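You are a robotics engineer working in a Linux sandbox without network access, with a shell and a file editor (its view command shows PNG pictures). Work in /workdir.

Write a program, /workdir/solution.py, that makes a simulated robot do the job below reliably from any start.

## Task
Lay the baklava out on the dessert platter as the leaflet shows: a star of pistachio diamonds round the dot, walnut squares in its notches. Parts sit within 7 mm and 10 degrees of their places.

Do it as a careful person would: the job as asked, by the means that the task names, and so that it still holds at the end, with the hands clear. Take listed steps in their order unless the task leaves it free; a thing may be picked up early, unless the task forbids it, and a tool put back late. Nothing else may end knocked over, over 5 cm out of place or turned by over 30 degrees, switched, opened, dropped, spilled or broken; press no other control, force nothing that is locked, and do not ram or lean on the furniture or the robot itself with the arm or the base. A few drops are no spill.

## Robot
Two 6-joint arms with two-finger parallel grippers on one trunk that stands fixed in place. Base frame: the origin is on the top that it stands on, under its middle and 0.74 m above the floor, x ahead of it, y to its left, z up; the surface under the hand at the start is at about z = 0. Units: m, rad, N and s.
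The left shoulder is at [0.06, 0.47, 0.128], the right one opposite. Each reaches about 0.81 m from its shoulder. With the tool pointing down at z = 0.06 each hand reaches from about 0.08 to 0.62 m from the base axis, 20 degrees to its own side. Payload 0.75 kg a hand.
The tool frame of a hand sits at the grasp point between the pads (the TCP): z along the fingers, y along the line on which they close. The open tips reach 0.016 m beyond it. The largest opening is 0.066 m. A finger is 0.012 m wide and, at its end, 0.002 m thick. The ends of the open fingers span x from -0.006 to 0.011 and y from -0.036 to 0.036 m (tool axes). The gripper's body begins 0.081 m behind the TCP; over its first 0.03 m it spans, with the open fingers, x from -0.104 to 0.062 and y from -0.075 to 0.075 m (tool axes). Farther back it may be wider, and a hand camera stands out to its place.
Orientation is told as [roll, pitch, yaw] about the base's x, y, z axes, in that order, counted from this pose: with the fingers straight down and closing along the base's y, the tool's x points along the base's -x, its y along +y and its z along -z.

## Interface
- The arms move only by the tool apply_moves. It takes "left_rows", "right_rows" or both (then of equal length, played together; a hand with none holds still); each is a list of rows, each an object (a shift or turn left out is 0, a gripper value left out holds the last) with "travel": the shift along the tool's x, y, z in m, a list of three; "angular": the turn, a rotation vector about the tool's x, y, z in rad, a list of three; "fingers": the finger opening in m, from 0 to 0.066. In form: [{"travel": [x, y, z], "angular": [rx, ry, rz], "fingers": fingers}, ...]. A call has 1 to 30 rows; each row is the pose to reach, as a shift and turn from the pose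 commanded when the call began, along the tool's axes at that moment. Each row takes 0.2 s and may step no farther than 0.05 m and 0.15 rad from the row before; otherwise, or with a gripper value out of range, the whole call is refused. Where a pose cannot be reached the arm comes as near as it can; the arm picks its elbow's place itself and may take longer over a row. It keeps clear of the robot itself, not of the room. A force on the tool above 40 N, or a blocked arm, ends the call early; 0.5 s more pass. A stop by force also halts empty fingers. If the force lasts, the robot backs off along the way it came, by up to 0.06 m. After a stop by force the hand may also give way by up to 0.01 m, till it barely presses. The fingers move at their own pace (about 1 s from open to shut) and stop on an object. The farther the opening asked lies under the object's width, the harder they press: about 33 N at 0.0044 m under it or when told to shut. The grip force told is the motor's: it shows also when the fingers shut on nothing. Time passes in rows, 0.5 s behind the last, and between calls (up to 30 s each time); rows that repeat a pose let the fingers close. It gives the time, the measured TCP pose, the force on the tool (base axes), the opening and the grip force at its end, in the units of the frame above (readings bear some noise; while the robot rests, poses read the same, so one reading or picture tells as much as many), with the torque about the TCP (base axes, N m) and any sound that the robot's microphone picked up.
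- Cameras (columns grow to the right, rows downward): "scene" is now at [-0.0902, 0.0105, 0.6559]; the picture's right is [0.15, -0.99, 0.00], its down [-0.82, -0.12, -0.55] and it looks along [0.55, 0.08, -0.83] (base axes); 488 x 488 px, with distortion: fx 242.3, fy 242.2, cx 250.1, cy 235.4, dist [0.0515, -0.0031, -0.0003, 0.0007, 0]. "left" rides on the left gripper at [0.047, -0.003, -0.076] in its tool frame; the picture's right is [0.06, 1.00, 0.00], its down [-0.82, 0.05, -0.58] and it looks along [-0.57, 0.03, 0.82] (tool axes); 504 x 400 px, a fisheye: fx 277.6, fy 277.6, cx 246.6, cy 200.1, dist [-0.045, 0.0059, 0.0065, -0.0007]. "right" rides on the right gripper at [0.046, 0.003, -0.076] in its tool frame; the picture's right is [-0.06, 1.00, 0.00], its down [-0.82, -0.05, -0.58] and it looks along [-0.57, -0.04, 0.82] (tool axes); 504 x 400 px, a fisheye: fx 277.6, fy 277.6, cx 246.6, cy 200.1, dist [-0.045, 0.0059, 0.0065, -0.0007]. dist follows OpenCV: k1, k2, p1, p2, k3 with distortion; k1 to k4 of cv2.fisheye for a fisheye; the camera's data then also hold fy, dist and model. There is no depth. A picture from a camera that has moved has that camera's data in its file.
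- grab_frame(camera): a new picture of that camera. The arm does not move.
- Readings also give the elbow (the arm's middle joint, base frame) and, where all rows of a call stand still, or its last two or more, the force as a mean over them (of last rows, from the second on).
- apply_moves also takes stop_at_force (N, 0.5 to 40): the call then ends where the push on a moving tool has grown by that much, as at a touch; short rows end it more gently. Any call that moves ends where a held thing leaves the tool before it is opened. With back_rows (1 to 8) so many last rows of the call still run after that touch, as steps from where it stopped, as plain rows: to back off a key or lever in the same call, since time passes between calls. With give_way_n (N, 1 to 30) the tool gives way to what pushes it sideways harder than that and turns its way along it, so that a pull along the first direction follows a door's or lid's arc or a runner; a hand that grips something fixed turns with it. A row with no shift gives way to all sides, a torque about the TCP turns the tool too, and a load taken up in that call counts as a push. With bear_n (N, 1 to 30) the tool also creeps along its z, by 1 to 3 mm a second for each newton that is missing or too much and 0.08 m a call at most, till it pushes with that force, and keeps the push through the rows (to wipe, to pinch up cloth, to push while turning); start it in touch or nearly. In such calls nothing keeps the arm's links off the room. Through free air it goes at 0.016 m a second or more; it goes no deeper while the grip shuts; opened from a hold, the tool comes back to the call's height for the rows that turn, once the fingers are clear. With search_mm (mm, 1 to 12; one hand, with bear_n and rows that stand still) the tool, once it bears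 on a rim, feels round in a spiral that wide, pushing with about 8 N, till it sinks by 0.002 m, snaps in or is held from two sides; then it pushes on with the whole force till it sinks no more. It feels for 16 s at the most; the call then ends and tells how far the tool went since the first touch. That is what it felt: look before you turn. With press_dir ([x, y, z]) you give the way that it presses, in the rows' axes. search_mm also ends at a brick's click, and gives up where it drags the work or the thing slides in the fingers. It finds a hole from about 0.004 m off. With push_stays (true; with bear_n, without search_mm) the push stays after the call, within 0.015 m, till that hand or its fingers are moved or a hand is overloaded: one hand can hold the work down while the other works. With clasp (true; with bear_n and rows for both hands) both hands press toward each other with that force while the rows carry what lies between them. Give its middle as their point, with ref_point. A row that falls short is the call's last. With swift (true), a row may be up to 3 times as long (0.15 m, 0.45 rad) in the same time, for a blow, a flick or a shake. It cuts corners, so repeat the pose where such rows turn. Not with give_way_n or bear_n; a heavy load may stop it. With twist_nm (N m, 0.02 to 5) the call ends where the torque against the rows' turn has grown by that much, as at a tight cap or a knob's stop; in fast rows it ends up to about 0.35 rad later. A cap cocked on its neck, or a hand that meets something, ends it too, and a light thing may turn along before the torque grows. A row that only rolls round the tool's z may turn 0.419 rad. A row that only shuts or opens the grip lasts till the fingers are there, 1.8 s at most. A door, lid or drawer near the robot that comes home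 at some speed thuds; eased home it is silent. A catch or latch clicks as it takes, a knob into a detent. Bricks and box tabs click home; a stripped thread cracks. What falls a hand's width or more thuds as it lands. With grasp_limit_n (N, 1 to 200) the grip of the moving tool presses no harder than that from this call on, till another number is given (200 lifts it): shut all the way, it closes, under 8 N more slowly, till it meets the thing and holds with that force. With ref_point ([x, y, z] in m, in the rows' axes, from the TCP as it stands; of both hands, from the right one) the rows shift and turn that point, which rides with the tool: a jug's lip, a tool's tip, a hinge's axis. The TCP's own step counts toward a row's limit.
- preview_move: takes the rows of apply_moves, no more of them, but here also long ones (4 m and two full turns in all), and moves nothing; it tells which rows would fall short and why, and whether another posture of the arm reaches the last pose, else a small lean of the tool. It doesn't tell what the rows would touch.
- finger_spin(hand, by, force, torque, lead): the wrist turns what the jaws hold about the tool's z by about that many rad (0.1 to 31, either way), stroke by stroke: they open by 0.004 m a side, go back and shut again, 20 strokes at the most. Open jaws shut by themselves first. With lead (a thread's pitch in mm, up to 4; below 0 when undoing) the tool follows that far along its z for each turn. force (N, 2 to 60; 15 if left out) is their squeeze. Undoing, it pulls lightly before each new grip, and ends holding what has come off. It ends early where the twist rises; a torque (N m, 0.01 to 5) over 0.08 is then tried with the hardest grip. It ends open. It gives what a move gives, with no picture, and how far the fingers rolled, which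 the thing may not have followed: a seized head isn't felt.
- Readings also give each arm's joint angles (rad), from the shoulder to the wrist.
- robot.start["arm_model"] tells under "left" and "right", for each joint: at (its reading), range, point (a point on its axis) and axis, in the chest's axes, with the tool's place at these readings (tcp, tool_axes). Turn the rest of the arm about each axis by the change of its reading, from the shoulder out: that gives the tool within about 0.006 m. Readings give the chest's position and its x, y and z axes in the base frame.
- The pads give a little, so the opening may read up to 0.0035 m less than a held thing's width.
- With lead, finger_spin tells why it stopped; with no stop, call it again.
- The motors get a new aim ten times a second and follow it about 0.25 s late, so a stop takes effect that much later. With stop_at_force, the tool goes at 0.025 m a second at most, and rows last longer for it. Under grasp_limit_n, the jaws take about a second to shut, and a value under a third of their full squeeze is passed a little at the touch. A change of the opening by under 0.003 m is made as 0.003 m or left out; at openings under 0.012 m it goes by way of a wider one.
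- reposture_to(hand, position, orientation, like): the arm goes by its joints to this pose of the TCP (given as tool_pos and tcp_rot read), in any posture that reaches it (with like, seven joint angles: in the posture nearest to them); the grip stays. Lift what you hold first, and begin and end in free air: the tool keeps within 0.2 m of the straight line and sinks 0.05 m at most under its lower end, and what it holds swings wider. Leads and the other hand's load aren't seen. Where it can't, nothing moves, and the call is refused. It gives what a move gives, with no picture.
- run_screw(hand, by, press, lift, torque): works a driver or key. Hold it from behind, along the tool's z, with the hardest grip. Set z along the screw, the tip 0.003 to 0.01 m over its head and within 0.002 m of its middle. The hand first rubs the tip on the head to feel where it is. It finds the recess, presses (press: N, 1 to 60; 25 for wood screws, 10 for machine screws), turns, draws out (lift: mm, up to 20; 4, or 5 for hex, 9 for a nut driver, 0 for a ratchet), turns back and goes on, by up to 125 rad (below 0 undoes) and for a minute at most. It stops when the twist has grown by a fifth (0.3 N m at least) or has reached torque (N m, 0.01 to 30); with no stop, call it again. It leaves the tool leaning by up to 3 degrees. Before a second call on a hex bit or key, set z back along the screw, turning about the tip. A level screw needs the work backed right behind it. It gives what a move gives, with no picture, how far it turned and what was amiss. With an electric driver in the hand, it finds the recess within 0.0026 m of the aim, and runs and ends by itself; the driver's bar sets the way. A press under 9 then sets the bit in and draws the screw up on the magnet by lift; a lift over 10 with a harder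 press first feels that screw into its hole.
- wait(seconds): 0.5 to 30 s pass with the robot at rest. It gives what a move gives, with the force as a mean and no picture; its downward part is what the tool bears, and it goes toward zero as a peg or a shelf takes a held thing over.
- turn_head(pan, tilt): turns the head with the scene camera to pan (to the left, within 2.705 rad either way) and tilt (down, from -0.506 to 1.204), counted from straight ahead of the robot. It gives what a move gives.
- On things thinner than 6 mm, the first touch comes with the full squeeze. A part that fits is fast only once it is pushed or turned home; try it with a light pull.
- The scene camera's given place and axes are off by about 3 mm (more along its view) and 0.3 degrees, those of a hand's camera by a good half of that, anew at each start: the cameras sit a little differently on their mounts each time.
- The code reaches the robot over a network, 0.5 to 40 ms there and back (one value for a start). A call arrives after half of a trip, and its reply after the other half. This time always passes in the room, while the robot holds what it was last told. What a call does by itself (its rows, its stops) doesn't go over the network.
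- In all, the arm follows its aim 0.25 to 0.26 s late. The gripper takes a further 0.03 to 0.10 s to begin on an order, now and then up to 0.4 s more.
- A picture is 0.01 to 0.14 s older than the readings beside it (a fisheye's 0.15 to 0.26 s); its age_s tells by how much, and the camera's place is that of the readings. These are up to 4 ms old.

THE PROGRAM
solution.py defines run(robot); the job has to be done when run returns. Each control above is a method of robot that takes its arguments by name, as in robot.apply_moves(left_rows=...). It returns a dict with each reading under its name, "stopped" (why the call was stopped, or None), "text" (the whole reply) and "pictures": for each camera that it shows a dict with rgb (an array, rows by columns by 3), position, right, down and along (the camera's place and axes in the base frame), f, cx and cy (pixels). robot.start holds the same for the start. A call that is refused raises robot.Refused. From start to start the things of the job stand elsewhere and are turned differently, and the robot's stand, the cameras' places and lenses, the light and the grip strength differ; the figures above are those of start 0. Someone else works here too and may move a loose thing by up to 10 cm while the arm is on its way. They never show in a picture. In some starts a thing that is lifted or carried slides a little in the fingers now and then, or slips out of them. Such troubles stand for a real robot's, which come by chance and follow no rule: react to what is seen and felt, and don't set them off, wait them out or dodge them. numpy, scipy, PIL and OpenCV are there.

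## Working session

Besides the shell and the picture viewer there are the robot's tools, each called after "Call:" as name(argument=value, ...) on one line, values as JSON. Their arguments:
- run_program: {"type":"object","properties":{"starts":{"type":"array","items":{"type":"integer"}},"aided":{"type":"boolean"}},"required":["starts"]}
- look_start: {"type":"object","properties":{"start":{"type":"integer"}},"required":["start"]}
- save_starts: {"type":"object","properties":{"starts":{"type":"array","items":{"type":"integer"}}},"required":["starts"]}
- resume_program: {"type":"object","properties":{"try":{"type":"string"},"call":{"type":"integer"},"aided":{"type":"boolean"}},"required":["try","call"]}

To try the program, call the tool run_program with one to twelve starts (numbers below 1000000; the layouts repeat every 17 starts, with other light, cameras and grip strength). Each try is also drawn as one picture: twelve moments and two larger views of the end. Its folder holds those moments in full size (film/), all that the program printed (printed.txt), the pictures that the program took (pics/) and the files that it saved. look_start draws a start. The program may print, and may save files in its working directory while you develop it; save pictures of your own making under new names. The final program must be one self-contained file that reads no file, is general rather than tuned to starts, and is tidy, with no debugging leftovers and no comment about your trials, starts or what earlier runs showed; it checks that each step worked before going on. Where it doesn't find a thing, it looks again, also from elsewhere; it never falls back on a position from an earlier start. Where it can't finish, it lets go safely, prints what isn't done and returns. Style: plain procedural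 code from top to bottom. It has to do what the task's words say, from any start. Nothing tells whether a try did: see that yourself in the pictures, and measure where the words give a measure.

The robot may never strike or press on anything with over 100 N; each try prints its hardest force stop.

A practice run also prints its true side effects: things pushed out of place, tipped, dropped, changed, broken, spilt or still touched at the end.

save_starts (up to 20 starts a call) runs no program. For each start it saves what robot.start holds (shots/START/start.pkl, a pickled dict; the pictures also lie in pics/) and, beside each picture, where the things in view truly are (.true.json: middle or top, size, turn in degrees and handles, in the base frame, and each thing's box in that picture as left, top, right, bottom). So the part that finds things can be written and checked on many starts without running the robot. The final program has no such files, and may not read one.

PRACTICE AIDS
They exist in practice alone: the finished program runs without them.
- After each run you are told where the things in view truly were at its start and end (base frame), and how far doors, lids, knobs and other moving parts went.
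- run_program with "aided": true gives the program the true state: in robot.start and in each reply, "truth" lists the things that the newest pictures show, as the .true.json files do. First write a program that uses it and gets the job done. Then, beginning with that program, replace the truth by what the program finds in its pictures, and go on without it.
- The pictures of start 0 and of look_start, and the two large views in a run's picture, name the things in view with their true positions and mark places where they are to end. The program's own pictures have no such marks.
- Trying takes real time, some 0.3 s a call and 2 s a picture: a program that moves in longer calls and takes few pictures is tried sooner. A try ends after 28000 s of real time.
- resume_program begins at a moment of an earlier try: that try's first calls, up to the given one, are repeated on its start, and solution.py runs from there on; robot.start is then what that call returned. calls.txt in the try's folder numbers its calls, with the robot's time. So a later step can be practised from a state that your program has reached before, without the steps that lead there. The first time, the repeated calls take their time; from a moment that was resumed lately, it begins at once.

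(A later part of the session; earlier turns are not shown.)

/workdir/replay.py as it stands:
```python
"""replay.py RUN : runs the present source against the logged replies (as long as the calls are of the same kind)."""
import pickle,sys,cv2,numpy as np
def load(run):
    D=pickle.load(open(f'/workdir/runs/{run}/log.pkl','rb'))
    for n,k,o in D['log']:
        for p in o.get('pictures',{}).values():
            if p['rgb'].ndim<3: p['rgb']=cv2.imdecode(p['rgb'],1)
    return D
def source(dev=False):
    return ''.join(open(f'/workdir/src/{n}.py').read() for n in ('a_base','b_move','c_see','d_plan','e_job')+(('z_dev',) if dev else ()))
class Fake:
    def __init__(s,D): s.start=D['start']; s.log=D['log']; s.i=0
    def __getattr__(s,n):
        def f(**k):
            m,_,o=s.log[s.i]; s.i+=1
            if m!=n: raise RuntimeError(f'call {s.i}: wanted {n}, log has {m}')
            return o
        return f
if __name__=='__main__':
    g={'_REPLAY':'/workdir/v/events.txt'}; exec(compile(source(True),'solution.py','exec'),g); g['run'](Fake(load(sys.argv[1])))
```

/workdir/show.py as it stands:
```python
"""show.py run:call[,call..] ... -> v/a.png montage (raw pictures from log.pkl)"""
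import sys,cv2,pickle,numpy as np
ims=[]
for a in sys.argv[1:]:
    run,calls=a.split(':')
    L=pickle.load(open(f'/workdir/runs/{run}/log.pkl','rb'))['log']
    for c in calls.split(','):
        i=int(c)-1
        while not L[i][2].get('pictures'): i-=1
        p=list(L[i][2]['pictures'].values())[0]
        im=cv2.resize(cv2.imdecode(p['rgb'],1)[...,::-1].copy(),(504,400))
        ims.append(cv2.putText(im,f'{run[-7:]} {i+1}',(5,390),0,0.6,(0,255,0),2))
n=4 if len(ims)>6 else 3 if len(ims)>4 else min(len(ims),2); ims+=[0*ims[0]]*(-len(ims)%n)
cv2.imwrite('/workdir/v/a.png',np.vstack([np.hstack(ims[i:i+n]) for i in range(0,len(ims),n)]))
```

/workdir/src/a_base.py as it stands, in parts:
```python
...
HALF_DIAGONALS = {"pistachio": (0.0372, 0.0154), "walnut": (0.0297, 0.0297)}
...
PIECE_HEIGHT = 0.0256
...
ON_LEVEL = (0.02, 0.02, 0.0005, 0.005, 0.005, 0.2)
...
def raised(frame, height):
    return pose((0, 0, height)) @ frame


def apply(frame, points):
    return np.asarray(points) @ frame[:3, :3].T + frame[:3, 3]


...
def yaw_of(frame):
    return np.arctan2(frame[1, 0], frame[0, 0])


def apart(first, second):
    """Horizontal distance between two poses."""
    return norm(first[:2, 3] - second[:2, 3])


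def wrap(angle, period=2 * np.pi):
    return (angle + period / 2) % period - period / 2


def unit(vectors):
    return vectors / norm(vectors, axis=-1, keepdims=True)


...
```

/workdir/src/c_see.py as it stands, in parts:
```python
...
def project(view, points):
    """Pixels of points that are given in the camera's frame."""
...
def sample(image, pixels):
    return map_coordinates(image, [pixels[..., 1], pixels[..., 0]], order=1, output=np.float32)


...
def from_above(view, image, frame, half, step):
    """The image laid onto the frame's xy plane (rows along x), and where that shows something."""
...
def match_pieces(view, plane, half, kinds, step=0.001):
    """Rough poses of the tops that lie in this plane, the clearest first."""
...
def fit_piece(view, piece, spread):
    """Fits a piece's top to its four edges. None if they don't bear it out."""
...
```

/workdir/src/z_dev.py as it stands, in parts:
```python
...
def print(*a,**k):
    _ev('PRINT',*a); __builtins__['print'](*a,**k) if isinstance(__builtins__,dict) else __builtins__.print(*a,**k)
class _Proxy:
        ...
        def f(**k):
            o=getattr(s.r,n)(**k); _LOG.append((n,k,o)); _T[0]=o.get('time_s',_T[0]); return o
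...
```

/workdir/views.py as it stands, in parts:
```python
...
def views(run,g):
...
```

View /workdir/v/a.png

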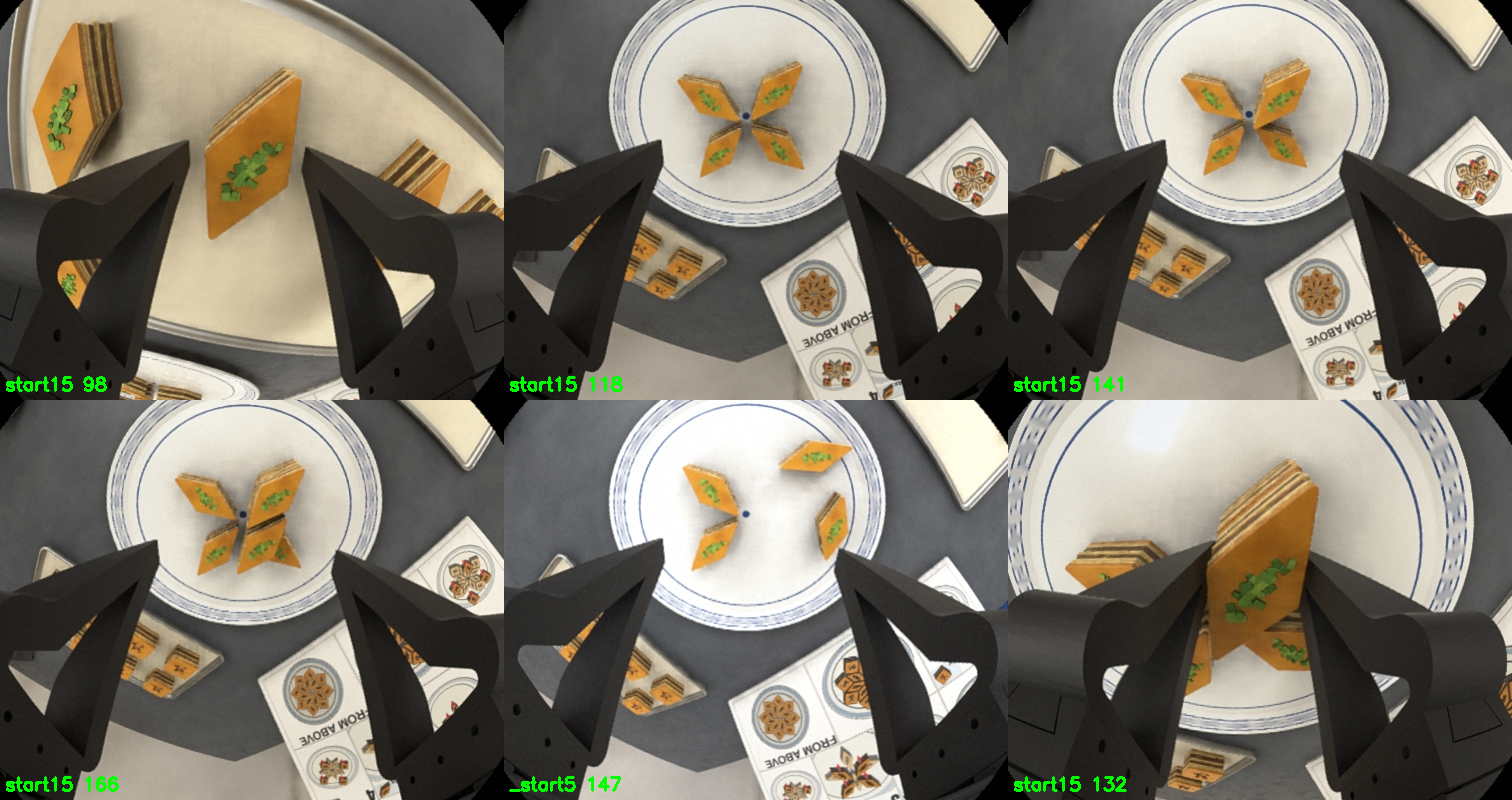

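```bash
cd /workdir && cat > d1.py <<'EOF'
from views import *
exec(source())
V={v['i']:v for v in views('007_start15',globals()) if v['i']<170}
pickle.dump(V,open('v/V15.pkl','wb'))
for i in (92,118):
    v=V[i]; view=v['view']; tops=raised(v['platter'],PIECE_HEIGHT)
    print(i,v['ok'])
    for r in match_pieces(view,tops,0.17,tuple(HALF_DIAGONALS)):
        p=inv(v['platter'])@r['pose']; f=fit_piece(view,r,ON_LEVEL)
        print(r['kind'],np.round(p[:2,3]*1000),round(np.degrees(yaw_of(p))),round(float(r['score']),2),f and f['support'])
v=V[118]; view=v['view']; tops=raised(v['platter'],PIECE_HEIGHT)
a,_,_=from_above(view,v['rgb'],tops,0.1,0.00033); g,_,_=from_above(view,view['golden'],tops,0.1,0.00033)
cv2.imwrite('v/a.png',np.hstack([a[...,::-1],cv2.applyColorMap(np.clip(g*255,0,255).astype('u1'),cv2.COLORMAP_TURBO)]))
EOF
time python3 d1.py
```

```text
92 True
pistachio [ -1. -42.] 90 0.4 1.0
pistachio [43.  0.] 0 0.38 1.0
pistachio [-43.  -1.] 0 0.36 1.0
pistachio [-11. -14.] 132 0.18 None
walnut [-17. -21.] 72 0.15 None
pistachio [21. -9.] 0 0.1 None
118 True
pistachio [ -1. -42.] 90 0.4 1.0
pistachio [-0. 42.] 90 0.38 0.703125
pistachio [43.  0.] 0 0.37 1.0
pistachio [-43.  -1.] 0 0.36 1.0
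pistachio [12. 11.] 138 0.22 None
pistachio [-11. -14.] 132 0.18 None
pistachio [-10.  13.] 48 0.16 None
walnut [-17. -21.] 72 0.15 None
walnut [19. 19.] 6 0.14 None
pistachio [21. -9.] 0 0.09 None
real	0m14.365s
user	0m13.137s
sys	0m1.393s
```

View /workdir/v/a.png

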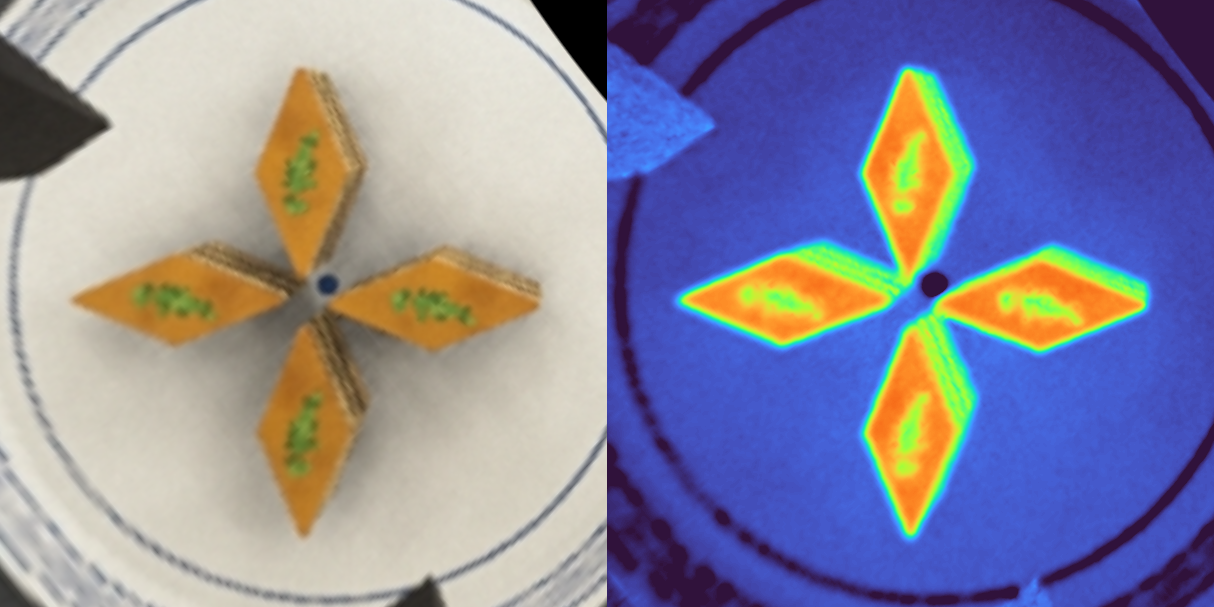

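```bash
cd /workdir && awk '$1>=124 && $1<=196' runs/007_start2/events.txt | cut -c1-150; python3 show.py 007_start2:134,137,140,144,148,196
```

```text
124 find_supply pistachio [395.5, 325.0, 26.9] around 1
124 plan_move left lean -24 place [30.2, -30.2, 25.6] direct
125 travel left True goal [395.0, 324.0, 77.0] err [0.6, -0.7, 0.1] rot [-0.4, 0.1, 0.2] w 0.0409 t 207.6
126 follow [393.1, 326.0, 29.2] moved [-2.4, 1.0, 2.3] rot [0.4, -0.2, 0.6] n [0.2, -0.2]
127 travel left True goal [392.6, 324.9, 37.3] err [0.3, -0.5, -0.4] rot [-0.1, -0.3, 0.0] w 0.0409 t 210.2
128 follow [391.9, 324.7, 30.8] moved [-1.2, -1.2, 1.5] rot [0.3, -0.2, -0.7] n [-0.0, -0.6]
129 travel left True goal [391.3, 323.6, 38.8] err [-0.7, -0.7, -0.8] rot [0.0, 0.1, 0.2] w 0.0409 t 211.6
130 set_fingers 0.0000 -> 0.0278 at [390.2, 323.3, 38.5]
131 travel left True goal [390.2, 323.3, 80.5] err [-0.7, 0.5, -0.9] rot [0.0, 0.1, 0.1] w 0.0278 t 215.8
131 pick True
132 travel left True goal [426.8, -73.1, 83.7] err [-0.2, 0.0, 0.0] rot [0.0, -0.2, 0.0] w 0.0278 t 221.2
133 follow [427.8, -75.7, 75.3] moved [0.7, -1.5, -0.3] rot [-1.1, -0.5, -1.1] n [-0.6, 1.0]
133 measure_platter left True [398.0, -43.4, 8.0] yaw -0.8 tilt [1.7, -0.1] drop 1.9
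134 travel left True goal [428.1, -71.4, 54.0] err [-1.1, 0.3, -1.6] rot [0.2, 0.3, -0.1] w 0.0278 t 224.4
135 follow [428.1, -74.4, 42.5] moved [-0.0, -0.9, -1.5] rot [-0.3, 0.8, 0.6] n [1.0, 0.1]
135 measure_platter left True [397.4, -43.4, 8.0] yaw -0.7 tilt [1.6, 0.0] drop 1.6
136 travel left True goal [427.5, -70.5, 43.1] err [-0.1, -0.6, 4.3] rot [-0.2, -0.6, -0.2] w 0.0278 t 226.1
137 travel left True goal [427.5, -70.5, 43.1] err [-0.6, -1.3, 3.6] rot [-0.5, -0.4, -0.1] w 0.0278 t 227.4
138 travel left True goal [427.5, -70.5, 43.1] err [-0.7, -1.1, 3.3] rot [-0.4, -0.4, -0.1] w 0.0278 t 228.6
139 follow [428.1, -75.2, 36.4] moved [0.0, -0.2, -0.2] rot [-0.4, 0.2, 0.2] n [-0.2, 0.8]
139 measure_platter left True [397.4, -43.1, 8.0] yaw -0.7 tilt [1.6, 0.1] drop 1.7
140 travel left True goal [427.4, -70.0, 46.3] err [-1.0, -1.1, 0.1] rot [-0.3, 0.3, 0.0] w 0.0278 t 230.0
141 travel left True goal [427.4, -70.0, 46.3] err [-1.0, 1.5, 0.2] rot [0.6, 0.3, -0.1] w 0.0278 t 231.3
142 travel left True goal [427.4, -70.0, 46.3] err [-0.9, 0.5, -0.7] rot [0.1, 0.1, -0.0] w 0.0278 t 232.6
143 travel left True goal [427.4, -70.0, 43.3] err [-0.1, 0.7, 1.3] rot [0.1, 0.1, 0.0] w 0.0278 t 233.8
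144 follow [428.7, -72.7, 34.9] moved [0.1, -0.0, 0.3] rot [-0.9, 0.1, -0.7] n [0.2, 0.8]
144 measure_platter left True [397.6, -43.2, 8.0] yaw -0.7 tilt [1.6, 0.0] drop 1.7
144 put_down True
145 set_fingers 0.0315 -> 0.0319 at [427.8, -69.4, 44.8]
146 travel left True goal [427.8, -69.4, 86.8] err [0.7, -0.3, -3.0] rot [0.1, 0.0, 0.1] w 0.0319 t 237.0
147 travel left True goal [354.6, 26.7, 197.0] err [1.8, 1.2, 0.4] rot [0.3, 0.1, 0.2] w 0.0658 t 239.6
148 measure_platter left True [396.0, -44.0, 8.0] yaw -1.0 tilt [1.9, -0.1] drop 1.6
148 survey True n=5 yaw -1.0 p178:2.0/0 p266:4.2/1 p316:1.0/1 p6:4.6/0 p91:0.9/0
149 travel left True goal [283.3, 362.0, 231.5] err [-0.0, 0.6, 0.4] rot [-0.0, -0.0, 0.1] w 0.0658 t 244.2
150 find_supply pistachio [225.7, 262.5, 48.6] around 2
150 plan_move left lean 24 place [-30.2, -30.2, 25.6] direct
151 travel left True goal [227.2, 254.6, 95.7] err [2.0, -0.9, 0.3] rot [-0.5, -0.2, 0.2] w 0.0409 t 248.1
152 follow [223.9, 251.3, 31.8] moved [-1.8, -11.2, -16.8] rot [0.2, -0.0, -0.2] n [-0.3, 0.9]
153 travel left True goal [225.4, 243.4, 36.9] err [0.4, -0.2, -1.2] rot [0.3, -0.0, -0.2] w 0.0409 t 250.9
154 follow [224.1, 251.3, 30.1] moved [0.2, -0.0, -1.6] rot [0.1, 0.0, 0.1] n [-0.2, 0.8]
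155 set_fingers 0.0000 -> 0.0278 at [226.2, 243.3, 36.0]
156 travel left True goal [226.2, 243.3, 78.0] err [1.2, -2.7, 0.0] rot [-0.5, -0.1, -0.1] w 0.0278 t 255.6
156 pick True
158 travel left True goal [364.8, -64.8, 80.6] err [0.6, -1.1, -0.9] rot [0.2, -0.1, -0.2] w 0.0278 t 262.1
159 follow [362.2, -73.1, 73.0] moved [0.1, 0.3, -1.6] rot [-0.2, 0.1, 0.0] n [-0.1, -0.0]
159 measure_platter left True [397.6, -45.3, 8.0] yaw -0.8 tilt [1.5, -0.0] drop 3.7
160 travel left True goal [366.4, -66.7, 52.2] err [0.3, 0.6, -0.0] rot [0.3, -0.0, -0.1] w 0.0278 t 265.3
161 follow [363.6, -73.3, 45.3] moved [0.1, -0.2, -0.2] rot [-0.2, 0.1, -0.4] n [0.1, -0.1]
161 measure_platter left True [397.3, -45.5, 8.0] yaw -0.7 tilt [1.5, 0.0] drop 3.7
162 travel left True goal [366.3, -66.5, 40.0] err [-1.1, -2.2, 2.5] rot [-0.6, 0.1, -0.2] w 0.0278 t 267.0
163 travel left True goal [366.3, -66.5, 40.0] err [-0.8, -1.4, 2.6] rot [-0.6, -0.0, -0.0] w 0.0278 t 268.2
164 travel left True goal [366.3, -66.5, 40.0] err [-0.0, -0.4, 3.1] rot [0.1, -0.2, -0.1] w 0.0278 t 269.3
165 follow [363.5, -73.5, 38.7] moved [0.2, 0.7, 2.5] rot [0.3, -0.4, 1.0] n [-0.6, -0.3]
165 measure_platter left True [397.1, -45.5, 8.0] yaw -0.7 tilt [1.4, 0.0] drop 3.6
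166 travel left True goal [365.7, -67.4, 37.5] err [0.4, -2.3, 5.0] rot [-0.6, -0.2, 0.4] w 0.0278 t 271.1
167 travel left True goal [365.7, -67.4, 37.5] err [0.7, -2.9, 4.8] rot [-0.8, -0.3, 0.3] w 0.0278 t 272.4
168 travel left True goal [365.7, -67.4, 37.5] err [-0.6, -2.0, 4.5] rot [-0.6, -0.0, -0.1] w 0.0278 t 273.8
169 follow [362.2, -76.3, 37.5] moved [-0.1, -0.2, -0.3] rot [0.2, -0.2, -0.3] n [-0.2, 0.4]
169 measure_platter left True [397.5, -45.3, 8.0] yaw -0.6 tilt [1.5, 0.0] drop 3.7
170 travel left True goal [366.1, -67.0, 42.0] err [0.3, 4.0, 0.7] rot [0.4, -0.0, -0.0] w 0.0278 t 275.2
171 travel left True goal [366.1, -67.0, 42.0] err [-0.8, 1.1, 0.7] rot [-0.1, 0.0, 0.1] w 0.0278 t 276.6
172 travel left True goal [366.1, -67.0, 42.0] err [-0.4, 0.0, 0.0] rot [0.0, 0.2, -0.1] w 0.0278 t 277.7
173 travel left True goal [366.1, -67.0, 37.8] err [-1.8, -5.3, 3.0] rot [-0.9, -0.2, -0.1] w 0.0278 t 279.1
174 travel left True goal [366.1, -67.0, 37.8] err [-2.5, -2.9, 3.8] rot [-0.4, -0.1, -0.3] w 0.0278 t 280.4
175 travel left True goal [366.1, -67.0, 37.8] err [-2.3, -2.2, 3.2] rot [-0.4, 0.1, -0.2] w 0.0278 t 281.8
176 follow [360.8, -76.1, 36.1] moved [0.0, -0.1, -0.4] rot [0.2, -0.2, -0.1] n [-0.2, 0.2]
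176 measure_platter left True [397.4, -45.3, 8.0] yaw -0.7 tilt [1.5, -0.0] drop 3.5
177 travel left True goal [366.0, -66.9, 41.1] err [1.9, 0.7, 1.8] rot [0.1, -0.2, -0.0] w 0.0278 t 283.2
178 travel left True goal [366.0, -66.9, 41.1] err [-1.3, 0.0, 1.1] rot [-0.1, -0.0, -0.0] w 0.0278 t 284.4
179 travel left True goal [366.0, -66.9, 41.1] err [-1.1, -0.2, 0.7] rot [-0.1, 0.0, -0.0] w 0.0278 t 285.6
180 travel left True goal [366.0, -66.9, 38.1] err [-0.3, -1.2, 3.4] rot [-0.4, -0.3, -0.1] w 0.0278 t 286.7
181 travel left True goal [366.0, -66.9, 38.1] err [0.9, -2.5, 3.0] rot [-0.8, -0.5, 0.3] w 0.0278 t 287.9
182 travel left True goal [366.0, -66.9, 38.1] err [0.6, -2.4, 2.6] rot [-0.5, -0.3, 0.2] w 0.0278 t 289.2
183 follow [363.6, -76.4, 35.8] moved [-0.1, -0.1, -0.1] rot [0.2, -0.2, -0.0] n [-0.5, 0.4]
183 measure_platter left True [397.4, -45.3, 8.0] yaw -0.7 tilt [1.4, 0.0] drop 3.6
184 travel left True goal [366.1, -66.8, 40.7] err [-1.1, -0.0, 0.5] rot [0.2, -0.0, -0.3] w 0.0278 t 290.6
185 travel left True goal [366.1, -66.8, 38.2] err [-0.8, -1.0, 2.4] rot [-0.2, 0.4, -0.1] w 0.0278 t 291.8
186 travel left True goal [366.1, -66.8, 38.2] err [-0.9, -1.1, 2.4] rot [0.1, -0.2, -0.3] w 0.0278 t 292.9
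187 travel left True goal [366.1, -66.8, 38.2] err [-0.9, -1.1, 2.2] rot [-0.0, -0.1, -0.2] w 0.0278 t 294.1
188 follow [362.3, -74.8, 35.6] moved [0.1, 0.0, 0.2] rot [0.1, -0.0, 0.2] n [-0.2, -0.1]
188 measure_platter left True [397.4, -45.3, 8.0] yaw -0.6 tilt [1.4, 0.0] drop 3.7
189 travel left True goal [366.1, -66.8, 40.2] err [-0.7, -0.8, 0.1] rot [0.0, -0.1, -0.0] w 0.0278 t 295.6
190 travel left True goal [366.1, -66.8, 38.0] err [-0.6, -1.1, -0.3] rot [-0.5, 0.0, 0.1] w 0.0281 t 296.7
191 travel left True goal [366.1, -66.8, 38.0] err [-0.7, -0.8, -0.3] rot [0.1, -0.0, 0.1] w 0.0278 t 297.9
192 follow [362.4, -74.7, 35.0] moved [-0.0, -0.0, 2.1] rot [0.0, 0.1, -0.2] n [0.1, -0.1]
192 measure_platter left True [397.4, -45.2, 8.0] yaw -0.6 tilt [1.4, -0.0] drop 3.8
192 put_down True
193 set_fingers 0.0315 -> 0.0319 at [366.3, -65.3, 35.0]
194 travel left True goal [366.3, -65.3, 77.0] err [-0.4, 3.7, -10.3] rot [1.2, 0.3, -0.1] w 0.0319 t 301.6
195 travel left True goal [354.5, 24.8, 197.0] err [-0.9, 3.6, -9.5] rot [1.6, 0.9, -0.3] w 0.0658 t 306.8
196 measure_platter left True [396.0, -44.1, 8.0] yaw -1.0 tilt [1.8, -0.0] drop 1.7
196 survey True n=6 yaw -1.0 p158:16.3/9 p219:5.8/1 p271:6.6/3 p315:0.6/1 p6:4.6/1 p91:0.4/1
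196 plan_move right lean 0 place [-0.0, -42.7, 25.6] direct
```

View /workdir/v/a.png

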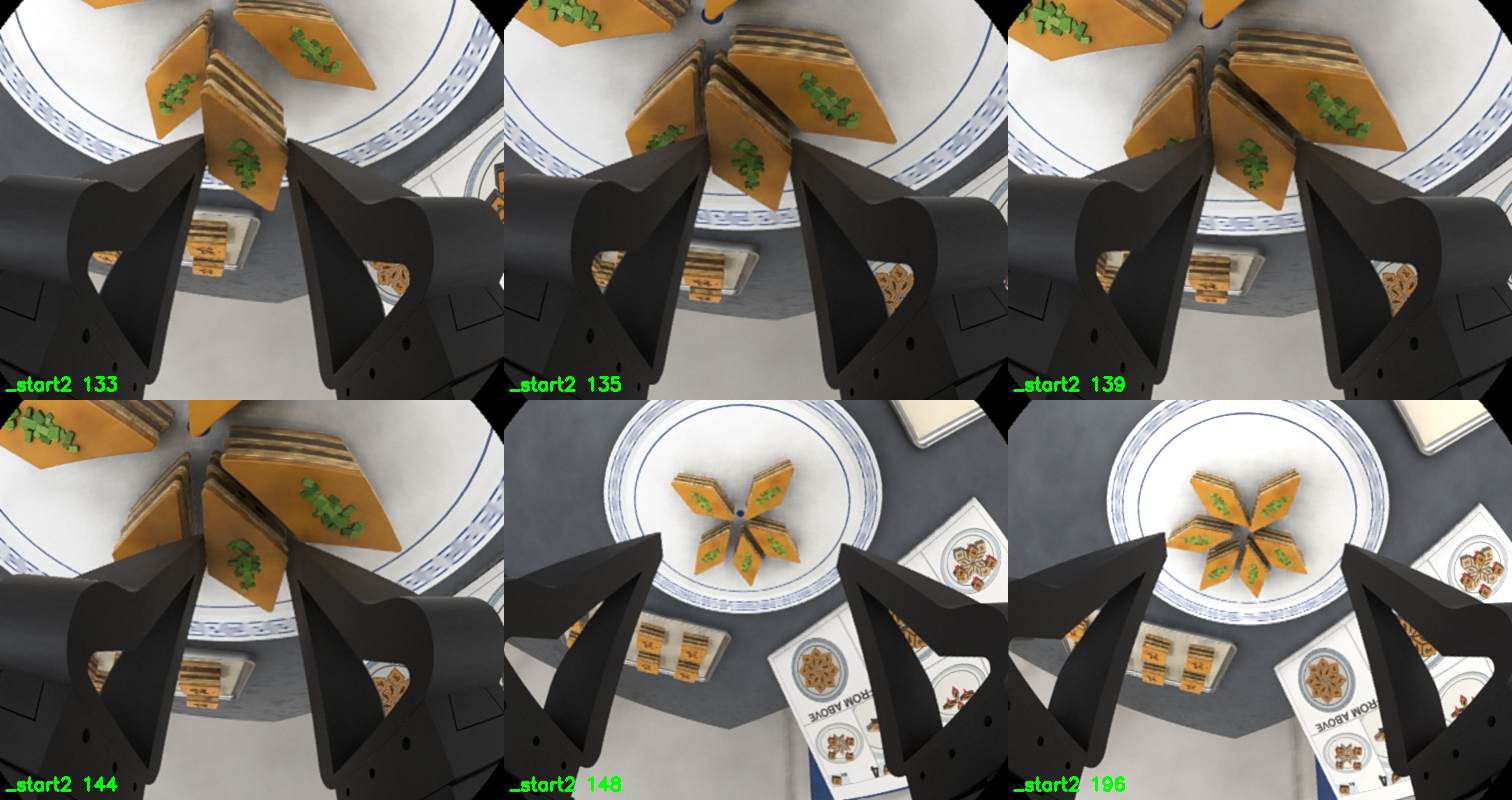

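```bash
cd /workdir && python3 - <<'EOF'
import pickle,numpy as np
for r in ('007_start5','007_start15','007_start11','007_start2'):
    L=pickle.load(open(f'runs/{r}/log.pkl','rb'))['log']
    for i,(n,k,o) in enumerate(L):
        if o.get('stopped'): print(r,i+1,o['stopped'],'|',[l for l in o['text'].split('\n') if 'sound' in l.lower()])
    print(r,'sounds',[(i+1,o.get('sound') or o.get('sounds')) for i,(n,k,o) in enumerate(L) if o.get('sound') or o.get('sounds')][:10])
print(L[20][2].keys())
EOF
awk '$1>=503 && $1<=513' runs/007_start5/events.txt | cut -c1-150; awk '$1>=703 && $1<=718' runs/007_start15/events.txt | cut -c1-150
echo; grep -h "follow \[" runs/007_start*/events.txt | python3 -c "
import sys,re,numpy as np
for l in sys.stdin:
    v=[float(x) for x in re.findall(r'-?\d+\.\d+',l)]
    if v[2]>60 and (np.linalg.norm(v[3:6])>3 or np.linalg.norm(v[6:9])>4): print(l.strip())"
```

```text
007_start5 510 stopped in row 6 (left hand): the held thing left the tool; the commanded pose is now the measured one | []
007_start5 sounds []
007_start15 711 stopped in row 6 (right hand): the held thing left the tool; the commanded pose is now the measured one | []
007_start15 sounds []
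007_start11 sounds []
007_start2 sounds []
dict_keys(['stopped', 'text', 'time_s', 'left_tool_pos', 'left_tcp_rot', 'left_ft_force', 'left_ft_torque', 'left_width', 'left_finger_force', 'left_joint angles', 'left_elbow', 'right_tool_pos', 'right_tcp_rot', 'right_ft_force', 'right_ft_torque', 'right_width', 'right_finger_force', 'right_joint angles', 'right_elbow', "left joints allow a turn about the tool's z of", 'chest position', 'chest axes', 'head pan, tilt', 'truth', 'pictures'])
503 travel left True goal [459.5, 489.8, 230.0] err [1.0, 0.6, -2.3] rot [-0.0, 0.6, -0.0] w 0.0659 t 750.1
504 find_supply pistachio [506.3, 487.1, 26.7] around 0
504 plan_move left lean 0 place [-30.2, 30.2, 25.6] direct
505 travel left True goal [507.4, 490.7, 76.2] err [0.6, -1.2, 1.2] rot [0.1, 0.1, -0.3] w 0.0421 t 754.5
506 follow [505.0, 486.2, 29.6] moved [-1.3, -0.9, 2.9] rot [-0.0, 0.2, 0.7] n [0.4, 0.0]
507 travel left True goal [506.1, 489.8, 37.1] err [-0.1, 0.5, 0.3] rot [-0.1, 0.3, -0.1] w 0.0421 t 757.1
508 follow [505.0, 486.6, 29.3] moved [0.0, 0.4, -0.3] rot [-0.1, 0.1, -0.1] n [0.5, 0.1]
509 set_fingers 0.0000 -> 0.0281 at [505.8, 490.0, 37.4]
512 recover left
512 travel left False goal [505.8, 490.0, 79.4] err [-1.0, -0.7, 39.0] rot [-0.2, 0.8, -0.2] w 0.0 t 763.1
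512 pick False
513 travel left True goal [504.7, 489.2, 139.4] err [0.5, -0.2, -1.1] rot [-0.1, 0.1, 0.2] w 0.0 t 764.6
513 PRINT Traceback (most recent call last):
703 travel right True goal [363.4, -40.9, 83.5] err [2.3, -2.6, -1.6] rot [-0.2, 0.0, 0.1] w 0.0397 t 949.7
704 follow [360.4, -43.8, 35.3] moved [-1.5, 0.7, 1.3] rot [0.1, 0.1, 0.3] n [0.1, -0.1]
705 travel right True goal [361.9, -40.2, 42.8] err [-0.4, -0.8, -0.5] rot [-0.0, -0.2, 0.1] w 0.0397 t 952.2
706 follow [360.5, -43.0, 35.2] moved [0.1, 0.8, -0.1] rot [0.0, -0.1, -0.7] n [-0.1, -0.1]
707 travel right True goal [362.0, -39.5, 42.7] err [-1.1, -1.9, -4.1] rot [-0.4, 0.2, 0.1] w 0.0397 t 953.6
708 travel right True goal [362.0, -39.5, 42.7] err [0.8, 0.8, 2.8] rot [0.4, -0.2, -0.2] w 0.0397 t 954.9
709 travel right True goal [362.0, -39.5, 42.7] err [0.5, 0.4, -0.4] rot [0.3, -0.3, -0.1] w 0.0397 t 956.0
710 set_fingers 0.0000 -> 0.0282 at [362.4, -39.3, 42.3]
713 recover right
713 travel right False goal [362.4, -39.3, 84.3] err [-0.3, -1.4, 37.8] rot [-0.8, 0.6, -0.1] w 0.0 t 961.8
713 pick False
714 travel right True goal [362.1, -40.7, 143.1] err [-0.7, -0.8, -4.1] rot [-0.3, 0.3, 0.0] w 0.0 t 963.4
714 PRINT Traceback (most recent call last):

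299 follow [410.3, -52.7, 60.1] moved [-0.2, -0.4, 4.8] rot [0.3, 0.2, -0.2] n [-0.4, -1.1]
290 follow [389.5, -28.5, 79.1] moved [-3.4, 1.6, 3.6] rot [0.1, -0.8, 2.4] n [-0.5, 0.2]
392 follow [415.9, 0.7, 76.5] moved [2.7, 1.0, 4.4] rot [0.3, -1.8, 0.6] n [-1.4, 0.2]
466 follow [393.0, -28.8, 76.5] moved [-3.2, 1.4, 4.0] rot [0.2, -0.7, 2.0] n [-0.4, -0.1]
556 follow [391.3, -28.8, 75.8] moved [-3.0, 1.2, 2.4] rot [0.2, -0.7, 2.4] n [-0.6, -0.1]
612 follow [391.2, -27.6, 73.6] moved [-4.3, 1.8, 0.9] rot [0.3, -0.6, 2.1] n [-0.3, -0.1]
317 follow [420.8, 80.6, 77.5] moved [-1.6, 4.0, 3.1] rot [-0.5, 0.3, -2.7] n [0.2, 0.4]
```

```bash
cd /workdir && grep -E "survey|plan_move|put_down|^[0-9]+ pick|recover|None|False" runs/007_start11/events.txt | head -70 | cut -c1-150
```

```text
10 survey True n=0 yaw 2.0 
14 plan_move left lean 0 place [-0.0, -42.7, 25.6] via [-36.4, 87.8, 25.6]
20 pick True
26 put_down True
30 survey True n=1 yaw 2.0 p112:56.6/68
30 plan_move right lean 0 place [-0.0, -42.7, 25.6] direct
35 follow None
36 pick False
38 survey True n=1 yaw 3.1 p112:56.4/68
38 plan_move right lean 0 place [-0.0, -42.7, 25.6] direct
44 pick True
51 put_down True
55 survey True n=1 yaw 3.0 p270:0.9/1
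58 plan_move left lean 0 place [42.7, 0.0, 25.6] via [-36.4, 87.8, 25.6]
65 pick True
74 put_down True
78 survey True n=2 yaw 2.1 p112:57.6/68 p269:1.1/0
78 plan_move right lean 0 place [42.7, 0.0, 25.6] direct
86 pick True
92 put_down True
96 survey True n=2 yaw 3.0 p0:0.7/1 p270:0.9/0
99 plan_move left lean 0 place [-42.7, 0.0, 25.6] via [-36.4, 87.8, 25.6]
105 pick True
111 put_down True
115 survey True n=3 yaw 2.0 p113:57.6/67 p1:1.2/1 p269:1.0/0
115 plan_move right lean 0 place [-42.7, 0.0, 25.6] direct
125 pick True
133 put_down True
137 survey True n=3 yaw 3.0 p180:0.8/1 p270:0.9/0 p360:0.6/0
140 plan_move left lean -16 place [0.0, 42.7, 25.6] direct
147 pick True
163 travel left False goal [407.1, -62.2, 39.3] err [0.9, -1.2, 0.0] rot [-1.1, -1.5, 0.5] w 0.0281 t 273.6
175 put_down True
179 survey True n=4 yaw 2.2 p158:57.5/67 p189:12.9/6 p1:1.3/1 p269:1.1/0
179 plan_move right lean 0 place [-42.7, 0.0, 25.6] direct
187 pick True
193 put_down True
197 survey True n=4 yaw 2.9 p158:57.2/68 p181:1.3/2 p270:0.9/0 p360:0.3/0
197 plan_move right lean 0 place [0.0, 42.7, 25.6] direct
203 pick True
209 measure_platter right False [412.0, -95.4, 8.0] yaw 3.3 tilt [1.5, -0.2] drop -1.3
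218 measure_platter right False [411.8, -95.6, 8.0] yaw 3.4 tilt [1.5, -0.3] drop -1.9
227 measure_platter right False [412.1, -95.2, 8.0] yaw 3.4 tilt [1.5, -0.2] drop -1.4
236 measure_platter right False [412.4, -95.4, 8.0] yaw 3.3 tilt [1.4, -0.3] drop -0.8
239 put_down False
245 survey True n=4 yaw 3.0 p159:57.6/67 p181:1.2/2 p270:1.0/0 p360:0.5/0
245 plan_move right lean 0 place [0.0, 42.7, 25.6] direct
251 pick True
257 put_down True
261 survey True n=4 yaw 2.9 p181:1.5/1 p270:0.9/0 p360:0.5/1 p90:0.3/0
264 plan_move left lean 0 place [30.2, -30.2, 25.6] via [-36.4, 87.8, 25.6]
270 pick True
278 put_down True
282 survey True n=4 yaw 1.8 p113:57.0/67 p180:0.8/0 p1:1.3/1 p269:1.0/0
282 plan_move right lean 0 place [0.0, 42.7, 25.6] direct
289 pick True
335 put_down False
343 survey True n=5 yaw 2.8 p0:0.8/1 p116:53.3/66 p181:1.5/2 p270:0.6/0 p83:13.5/2
343 plan_move right lean 0 place [0.0, 42.7, 25.6] direct
350 pick True
356 put_down True
360 survey True n=5 yaw 2.8 p116:53.4/66 p181:1.4/2 p270:0.8/0 p360:0.3/0 p90:0.4/1
360 plan_move right lean 0 place [30.2, -30.2, 25.6] direct
369 pick True
416 put_down False
425 survey True n=3 yaw 3.0 p10:7.7/19 p165:38.3/75 p253:13.6/14
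425 plan_move right lean 0 place [42.7, 0.0, 25.6] direct
434 pick True
441 measure_platter right False [412.8, -96.1, 8.0] yaw 3.1 tilt [0.9, -0.2] drop -0.9
450 measure_platter right False [412.9, -96.1, 8.0] yaw 3.2 tilt [0.9, -0.3] drop -1.1
```

```bash
cd /workdir && cat > mkset.py <<'EOF'
"""mkset.py RUN.. : stores the hand views with truth in v/set_RUN.pkl"""
from views import *
exec(source())
for run in sys.argv[1:]:
    V=views(run,globals())
    for v in V:
        for k in ('red','blue','golden'): v['view'].pop(k)
    pickle.dump(V,open(f'v/set_{run}.pkl','wb'))
    print(run,len(V),sum(bool(v['ok']) for v in V))
EOF
(python3 mkset.py 007_start15 007_start2 & python3 mkset.py 007_start5 007_start11; wait); python3 - <<'EOF'
import pickle
V=pickle.load(open('/workdir/v/set_007_start2.pkl','rb'))
v=[v for v in V if v['i']==148][0]
for t in v['truth'][:12]: print(t)
EOF
```

```text
007_start15 194 171
007_start2 204 168
007_start5 156 122
007_start11 311 255
{'name': 'dessert platter', 'centre': [0.397, -0.046, 0.008], 'size': [0.3, 0.3, 0.016], 'yaw': -90.0, 'tilt': 0, 'foot_top_z': [0.0, 0.017]}
{'name': 'pistachio baklava', 'centre': [0.25, 0.354, 0.018], 'size': [0.071, 0.029, 0.028], 'yaw': -101.0, 'tilt': 0, 'foot_top_z': [0.004, 0.032]}
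{'name': 'pistachio baklava', 'centre': [0.227, 0.251, 0.018], 'size': [0.071, 0.029, 0.028], 'yaw': -102.0, 'tilt': 0, 'foot_top_z': [0.004, 0.032]}
{'name': 'pistachio baklava', 'centre': [0.32, 0.342, 0.018], 'size': [0.071, 0.029, 0.028], 'yaw': -106.0, 'tilt': 0, 'foot_top_z': [0.004, 0.032]}
{'name': 'pistachio baklava', 'centre': [0.44, -0.042, 0.022], 'size': [0.071, 0.029, 0.028], 'yaw': -1.0, 'tilt': 0, 'foot_top_z': [0.008, 0.036]}
{'name': 'pistachio baklava', 'centre': [0.43, -0.078, 0.022], 'size': [0.071, 0.029, 0.028], 'yaw': 135.0, 'tilt': 0, 'foot_top_z': [0.008, 0.036]}
{'name': 'pistachio baklava', 'centre': [0.394, -0.092, 0.022], 'size': [0.071, 0.029, 0.028], 'yaw': -89.0, 'tilt': 0, 'foot_top_z': [0.008, 0.036]}
{'name': 'pistachio baklava', 'centre': [0.397, -0.003, 0.022], 'size': [0.071, 0.029, 0.028], 'yaw': -90.0, 'tilt': 0, 'foot_top_z': [0.008, 0.036]}
{'name': 'pistachio baklava', 'centre': [0.354, -0.044, 0.022], 'size': [0.071, 0.029, 0.028], 'yaw': 180.0, 'tilt': 0, 'foot_top_z': [0.008, 0.036]}
{'name': 'walnut baklava', 'centre': [0.266, -0.352, 0.018], 'size': [0.042, 0.042, 0.028], 'yaw': -75.0, 'tilt': 0, 'foot_top_z': [0.004, 0.032]}
{'name': 'walnut baklava', 'centre': [0.291, -0.432, 0.018], 'size': [0.042, 0.042, 0.028], 'yaw': -77.0, 'tilt': 0, 'foot_top_z': [0.004, 0.032]}
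{'name': 'walnut baklava', 'centre': [0.333, -0.331, 0.018], 'size': [0.042, 0.042, 0.028], 'yaw': -72.0, 'tilt': 0, 'foot_top_z': [0.004, 0.032]}
```

```bash
cd /workdir && cat > ev.py <<'EOF'
from replay import *
import glob
def sets(pat='007*'):
    for f in sorted(glob.glob(f'/workdir/v/set_{pat}.pkl')):
        for v in pickle.load(open(f,'rb')):
            rgb=v['rgb'].astype('f4'); r,b=rgb[...,0],rgb[...,2]
            v['view'].update(red=r,blue=b,golden=(r-b)/(r+10)); v['run']=f.split('set_')[1][:-4]
            yield v
def true_pieces(v,g):
    """true pieces in the (estimated) platter's frame convention"""
    T=[t for t in v['truth'] if t['name']=='dessert platter']
    if not T: return None
    y=np.radians(T[0]['yaw']); y=g['yaw_of'](v['platter'])+g['wrap'](y-g['yaw_of'](v['platter']),np.pi/4)
    P=g['level'](*T[0]['centre'][:2],0.008,y); out=[]
    for t in v['truth']:
        if 'baklava' in t['name']:
            k=t['name'].split()[0]
            out.append(dict(kind=k,tilt=t['tilt'],foot=t['foot_top_z'][0],pose=np.linalg.inv(P)@g['level'](*t['centre'][:2],t['foot_top_z'][0]+g['PIECE_HEIGHT'],np.radians(t['yaw']+(45 if k=='walnut' else 0)))))
    return out
EOF
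cat > e1.py <<'EOF'
from ev import *
exec(source())
base=find_marks
def variant(p,localmax):
    def fm(view,image,frame,points,normals,window,least,order):
        if image is not view['golden']: return base(view,image,frame,points,normals,window,least,order)
        offsets = np.linspace(-window, window, 81)
        spots = apply(inv(view["eye"]) @ frame, points[:, None] + offsets[:, None] * normals[:, None])
        pixels = project(view, spots)
        per_pixel = 80 / np.median(norm(pixels[:, -1] - pixels[:, 0], axis=1))
        prof=sample(image,pixels)
        fall=-per_pixel*gaussian_filter1d(prof,0.7*per_pixel,order=1,mode='nearest')*(sample(view["clear"], pixels) > 0.99)
        lev=np.clip(gaussian_filter1d(prof,0.7*per_pixel,mode='nearest'),0,1)
        w=fall*lev**p
        best,rows=w.argmax(1),np.arange(len(points))
        beside = np.minimum(fall[rows, np.maximum(best - 1, 0)], fall[rows, np.minimum(best + 1, 80)])
        return unit(spots[rows, best]), (beside > least) & (best > 2) & (best < 78)
    return fm
S=[v for v in sets() if v['ok'] and v['arm']['read'][2,3]>0.14 and v['arm']['opening']>0.06][::2]
R=[]
for v in S:
    T=true_pieces(v,globals())
    for t in T:
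        if abs(t['foot']-0.008)<0.0015 and t['tilt']<3 and norm(t['pose'][:2,3])<0.12 and not any(o['foot']>0.012 and apart(o['pose'],t['pose'])<0.04 for o in T): R.append((v,t))
print(len(S),len(R))
for p in (0,1,2,3,4):
    find_marks=variant(p,False); E=[];miss=0;sup=[];A=[];B=[]
    for v,t in R:
        f=fit_piece(v['view'],dict(t,pose=v['platter']@t['pose']),ON_LEVEL)
        if f is None: miss+=1; continue
        q=inv(v['platter'])@f['pose']; e=(q-t['pose'])[:2,3]*1000; sup.append(f['support'])
        ray=(q-inv(v['platter'])@v['view']['eye'])[:3,3]; A+=list(ray[:2]/-ray[2]); B+=list(e)
        E.append([*e,np.degrees(wrap(yaw_of(q)-yaw_of(t['pose']),np.pi/2))])
    E=np.array(E); A=np.array(A)
    print(p,'miss',miss,'sd',E.std(0).round(2),'mean',E.mean(0).round(2),'max',abs(E).max(0).round(1),'support',np.percentile(sup,[1,10,50]).round(2),'dz',(A@B/(A@A)).round(2))
EOF
time python3 e1.py
```

```text
54 203
0 miss 28 sd [0.77 0.75 0.77] mean [ 0.08 -0.39  0.52] max [2.2 1.8 3.1] support [0.67 0.77 0.91] dz -0.67
1 miss 6 sd [0.83 0.88 0.84] mean [ 0.17 -0.37  0.51] max [3.  2.2 2.4] support [0.62 0.82 0.92] dz -0.73
2 miss 44 sd [0.99 1.05 1.13] mean [ 0.17 -0.36  0.4 ] max [3.4 2.5 2.7] support [0.67 0.73 0.84] dz -0.89
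3 miss 105 sd [1.27 1.35 1.49] mean [ 0.09 -0.27  0.43] max [3.7 2.8 3.1] support [0.62 0.7  0.78] dz -1.32
4 miss 157 sd [1.7  1.56 1.73] mean [-0.06  0.13  0.42] max [3.8 4.4 3.3] support [0.66 0.7  0.75] dz -1.31
real	0m7.698s
user	0m7.082s
sys	0m0.777s
```

```bash
cd /workdir && cat > e1.py <<'EOF'
from ev import *
exec(source())
base=find_marks
def variant(eps):
    def fm(view,image,frame,points,normals,window,least,order):
        if image is not view['golden'] or eps is None: return base(view,image,frame,points,normals,window,least,order)
        offsets = np.linspace(-window, window, 81)
        eye=(inv(frame)@view['eye'])[:3,3]
        faces=((eye-points)*normals).sum(1)>0
        F=[]
        for pts in (points-faces[:,None]*[0,0,PIECE_HEIGHT],points):
            spots = apply(inv(view["eye"]) @ frame, pts[:, None] + offsets[:, None] * normals[:, None])
            pixels = project(view, spots)
            per_pixel = 80 / np.median(norm(pixels[:, -1] - pixels[:, 0], axis=1))
            F.append(np.maximum(0,-per_pixel*gaussian_filter1d(sample(image,pixels),0.7*per_pixel,order=1,mode='nearest')*(sample(view["clear"], pixels) > 0.99)))
        fall=F[1]; w=fall*(eps+F[0])
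        best,rows=w.argmax(1),np.arange(len(points))
        beside = np.minimum(fall[rows, np.maximum(best - 1, 0)], fall[rows, np.minimum(best + 1, 80)])
        return unit(spots[rows, best]), (beside > least) & (best > 2) & (best < 78)
    return fm
S=[v for v in sets() if v['ok'] and v['arm']['read'][2,3]>0.14 and v['arm']['opening']>0.06]
R=[]
for v in S:
    T=true_pieces(v,globals())
    for t in T:
        if abs(t['foot']-0.008)<0.0015 and t['tilt']<3 and norm(t['pose'][:2,3])<0.12 and not any(o['foot']>0.012 and apart(o['pose'],t['pose'])<0.04 for o in T): R.append((v,t))
print(len(S),len(R))
for p in (None,0.005,0.015,0.03,0.06):
    find_marks=variant(p); E=[];miss=0;sup=[];A=[];B=[];M=[]
    for v,t in R:
        f=fit_piece(v['view'],dict(t,pose=v['platter']@t['pose']),ON_LEVEL)
        if f is None: miss+=1; M.append((v['run'][4:],v['i'],(t['pose'][:2,3]*1000).round().tolist())); continue
        q=inv(v['platter'])@f['pose']; e=(q-t['pose'])[:2,3]*1000; sup.append(f['support'])
        ray=(q-inv(v['platter'])@v['view']['eye'])[:3,3]; A+=list(ray[:2]/-ray[2]); B+=list(e)
        E.append([*e,np.degrees(wrap(yaw_of(q)-yaw_of(t['pose']),np.pi/2))])
    E=np.array(E); A=np.array(A)
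    print(p,'miss',miss,'sd',E.std(0).round(2),'mean',E.mean(0).round(2),'max',abs(E).max(0).round(1),'support',np.percentile(sup,[1,10,50]).round(2),'dz',(A@B/(A@A)).round(2),M[:6] if p==0.015 else '')
EOF
time python3 e1.py
```

```text
108 407
None miss 55 sd [0.81 0.76 0.77] mean [-0.   -0.34  0.54] max [2.6 1.9 3.1] support [0.66 0.77 0.92] dz -0.68 
0.005 miss 34 sd [0.7  0.69 0.67] mean [ 0.06 -0.27  0.62] max [2.  1.9 3.1] support [0.59 0.77 0.97] dz -0.31 
0.015 miss 34 sd [0.71 0.69 0.64] mean [ 0.05 -0.28  0.63] max [2.4 1.9 2.6] support [0.59 0.77 0.97] dz -0.36 [('start11', 425, [-28.0, 105.0]), ('start11', 477, [-28.0, 105.0]), ('start11', 527, [-28.0, 105.0]), ('start11', 579, [-28.0, 105.0]), ('start11', 598, [-28.0, 105.0]), ('start11', 615, [-28.0, 105.0])]
0.03 miss 34 sd [0.72 0.7  0.63] mean [ 0.05 -0.29  0.62] max [2.4 1.9 2.6] support [0.59 0.77 0.97] dz -0.4 
0.06 miss 33 sd [0.73 0.71 0.67] mean [ 0.05 -0.28  0.59] max [2.4 1.9 2.5] support [0.62 0.77 0.97] dz -0.43 
real	0m18.133s
user	0m17.578s
sys	0m0.695s
```

```bash
cd /workdir && cat >> e1.py <<'EOF'
find_marks=variant(0.02)
import collections
Y=collections.defaultdict(list); M=collections.defaultdict(list)
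for v,t in R:
    f=fit_piece(v['view'],dict(t,pose=v['platter']@t['pose']),ON_LEVEL)
    if f is None: M[(v['run'][4:],*(t['pose'][:2,3]*100).round().tolist())].append(v['i']); continue
    q=inv(v['platter'])@f['pose']; Y[(v['run'],v['arm']['name'],[t['yaw'] for t in v['truth'] if t['name']=='dessert platter'][0])].append([*((q-t['pose'])[:2,3]*1000),np.degrees(wrap(yaw_of(q)-yaw_of(t['pose']),np.pi/2))])
for k,e in Y.items(): print(k,len(e),np.mean(e,0).round(2),np.std(e,0).round(2))
print(dict(M))
EOF
sed -i 's/^for p in (None.*/for p in ():/' e1.py; python3 e1.py; python3 show.py 007_start11:425,598 007_start2:243,329
```

```text
108 407
('007_start11', 'left', -87.0) 33 [-0.76 -0.36  0.53] [0.35 0.46 0.39]
('007_start11', 'right', -87.0) 76 [ 0.2  -0.59  0.59] [0.45 0.53 0.34]
('007_start15', 'left', 179.0) 25 [-0.11  0.1   0.52] [0.49 0.66 0.53]
('007_start15', 'right', 179.0) 55 [-0.06 -0.76  0.8 ] [0.62 0.58 0.48]
('007_start2', 'left', -90.0) 42 [-0.41  0.08  0.67] [0.85 0.51 0.87]
('007_start2', 'right', -90.0) 77 [0.65 0.04 0.45] [0.61 0.64 0.93]
('007_start5', 'left', -90.0) 66 [ 0.05 -0.22  0.75] [0.58 0.81 0.53]
{('start11', -3.0, 10.0): [425, 477, 527, 579, 598, 615, 631, 647], ('start11', -1.0, 11.0): [720], ('start2', -4.0, -3.0): [218, 672, 677, 682, 687, 692, 697, 702, 712, 717, 722, 727, 732, 737], ('start2', 3.0, -3.0): [243, 687, 702, 737], ('start2', 4.0, 0.0): [682, 697, 712, 722, 732, 737]}
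```

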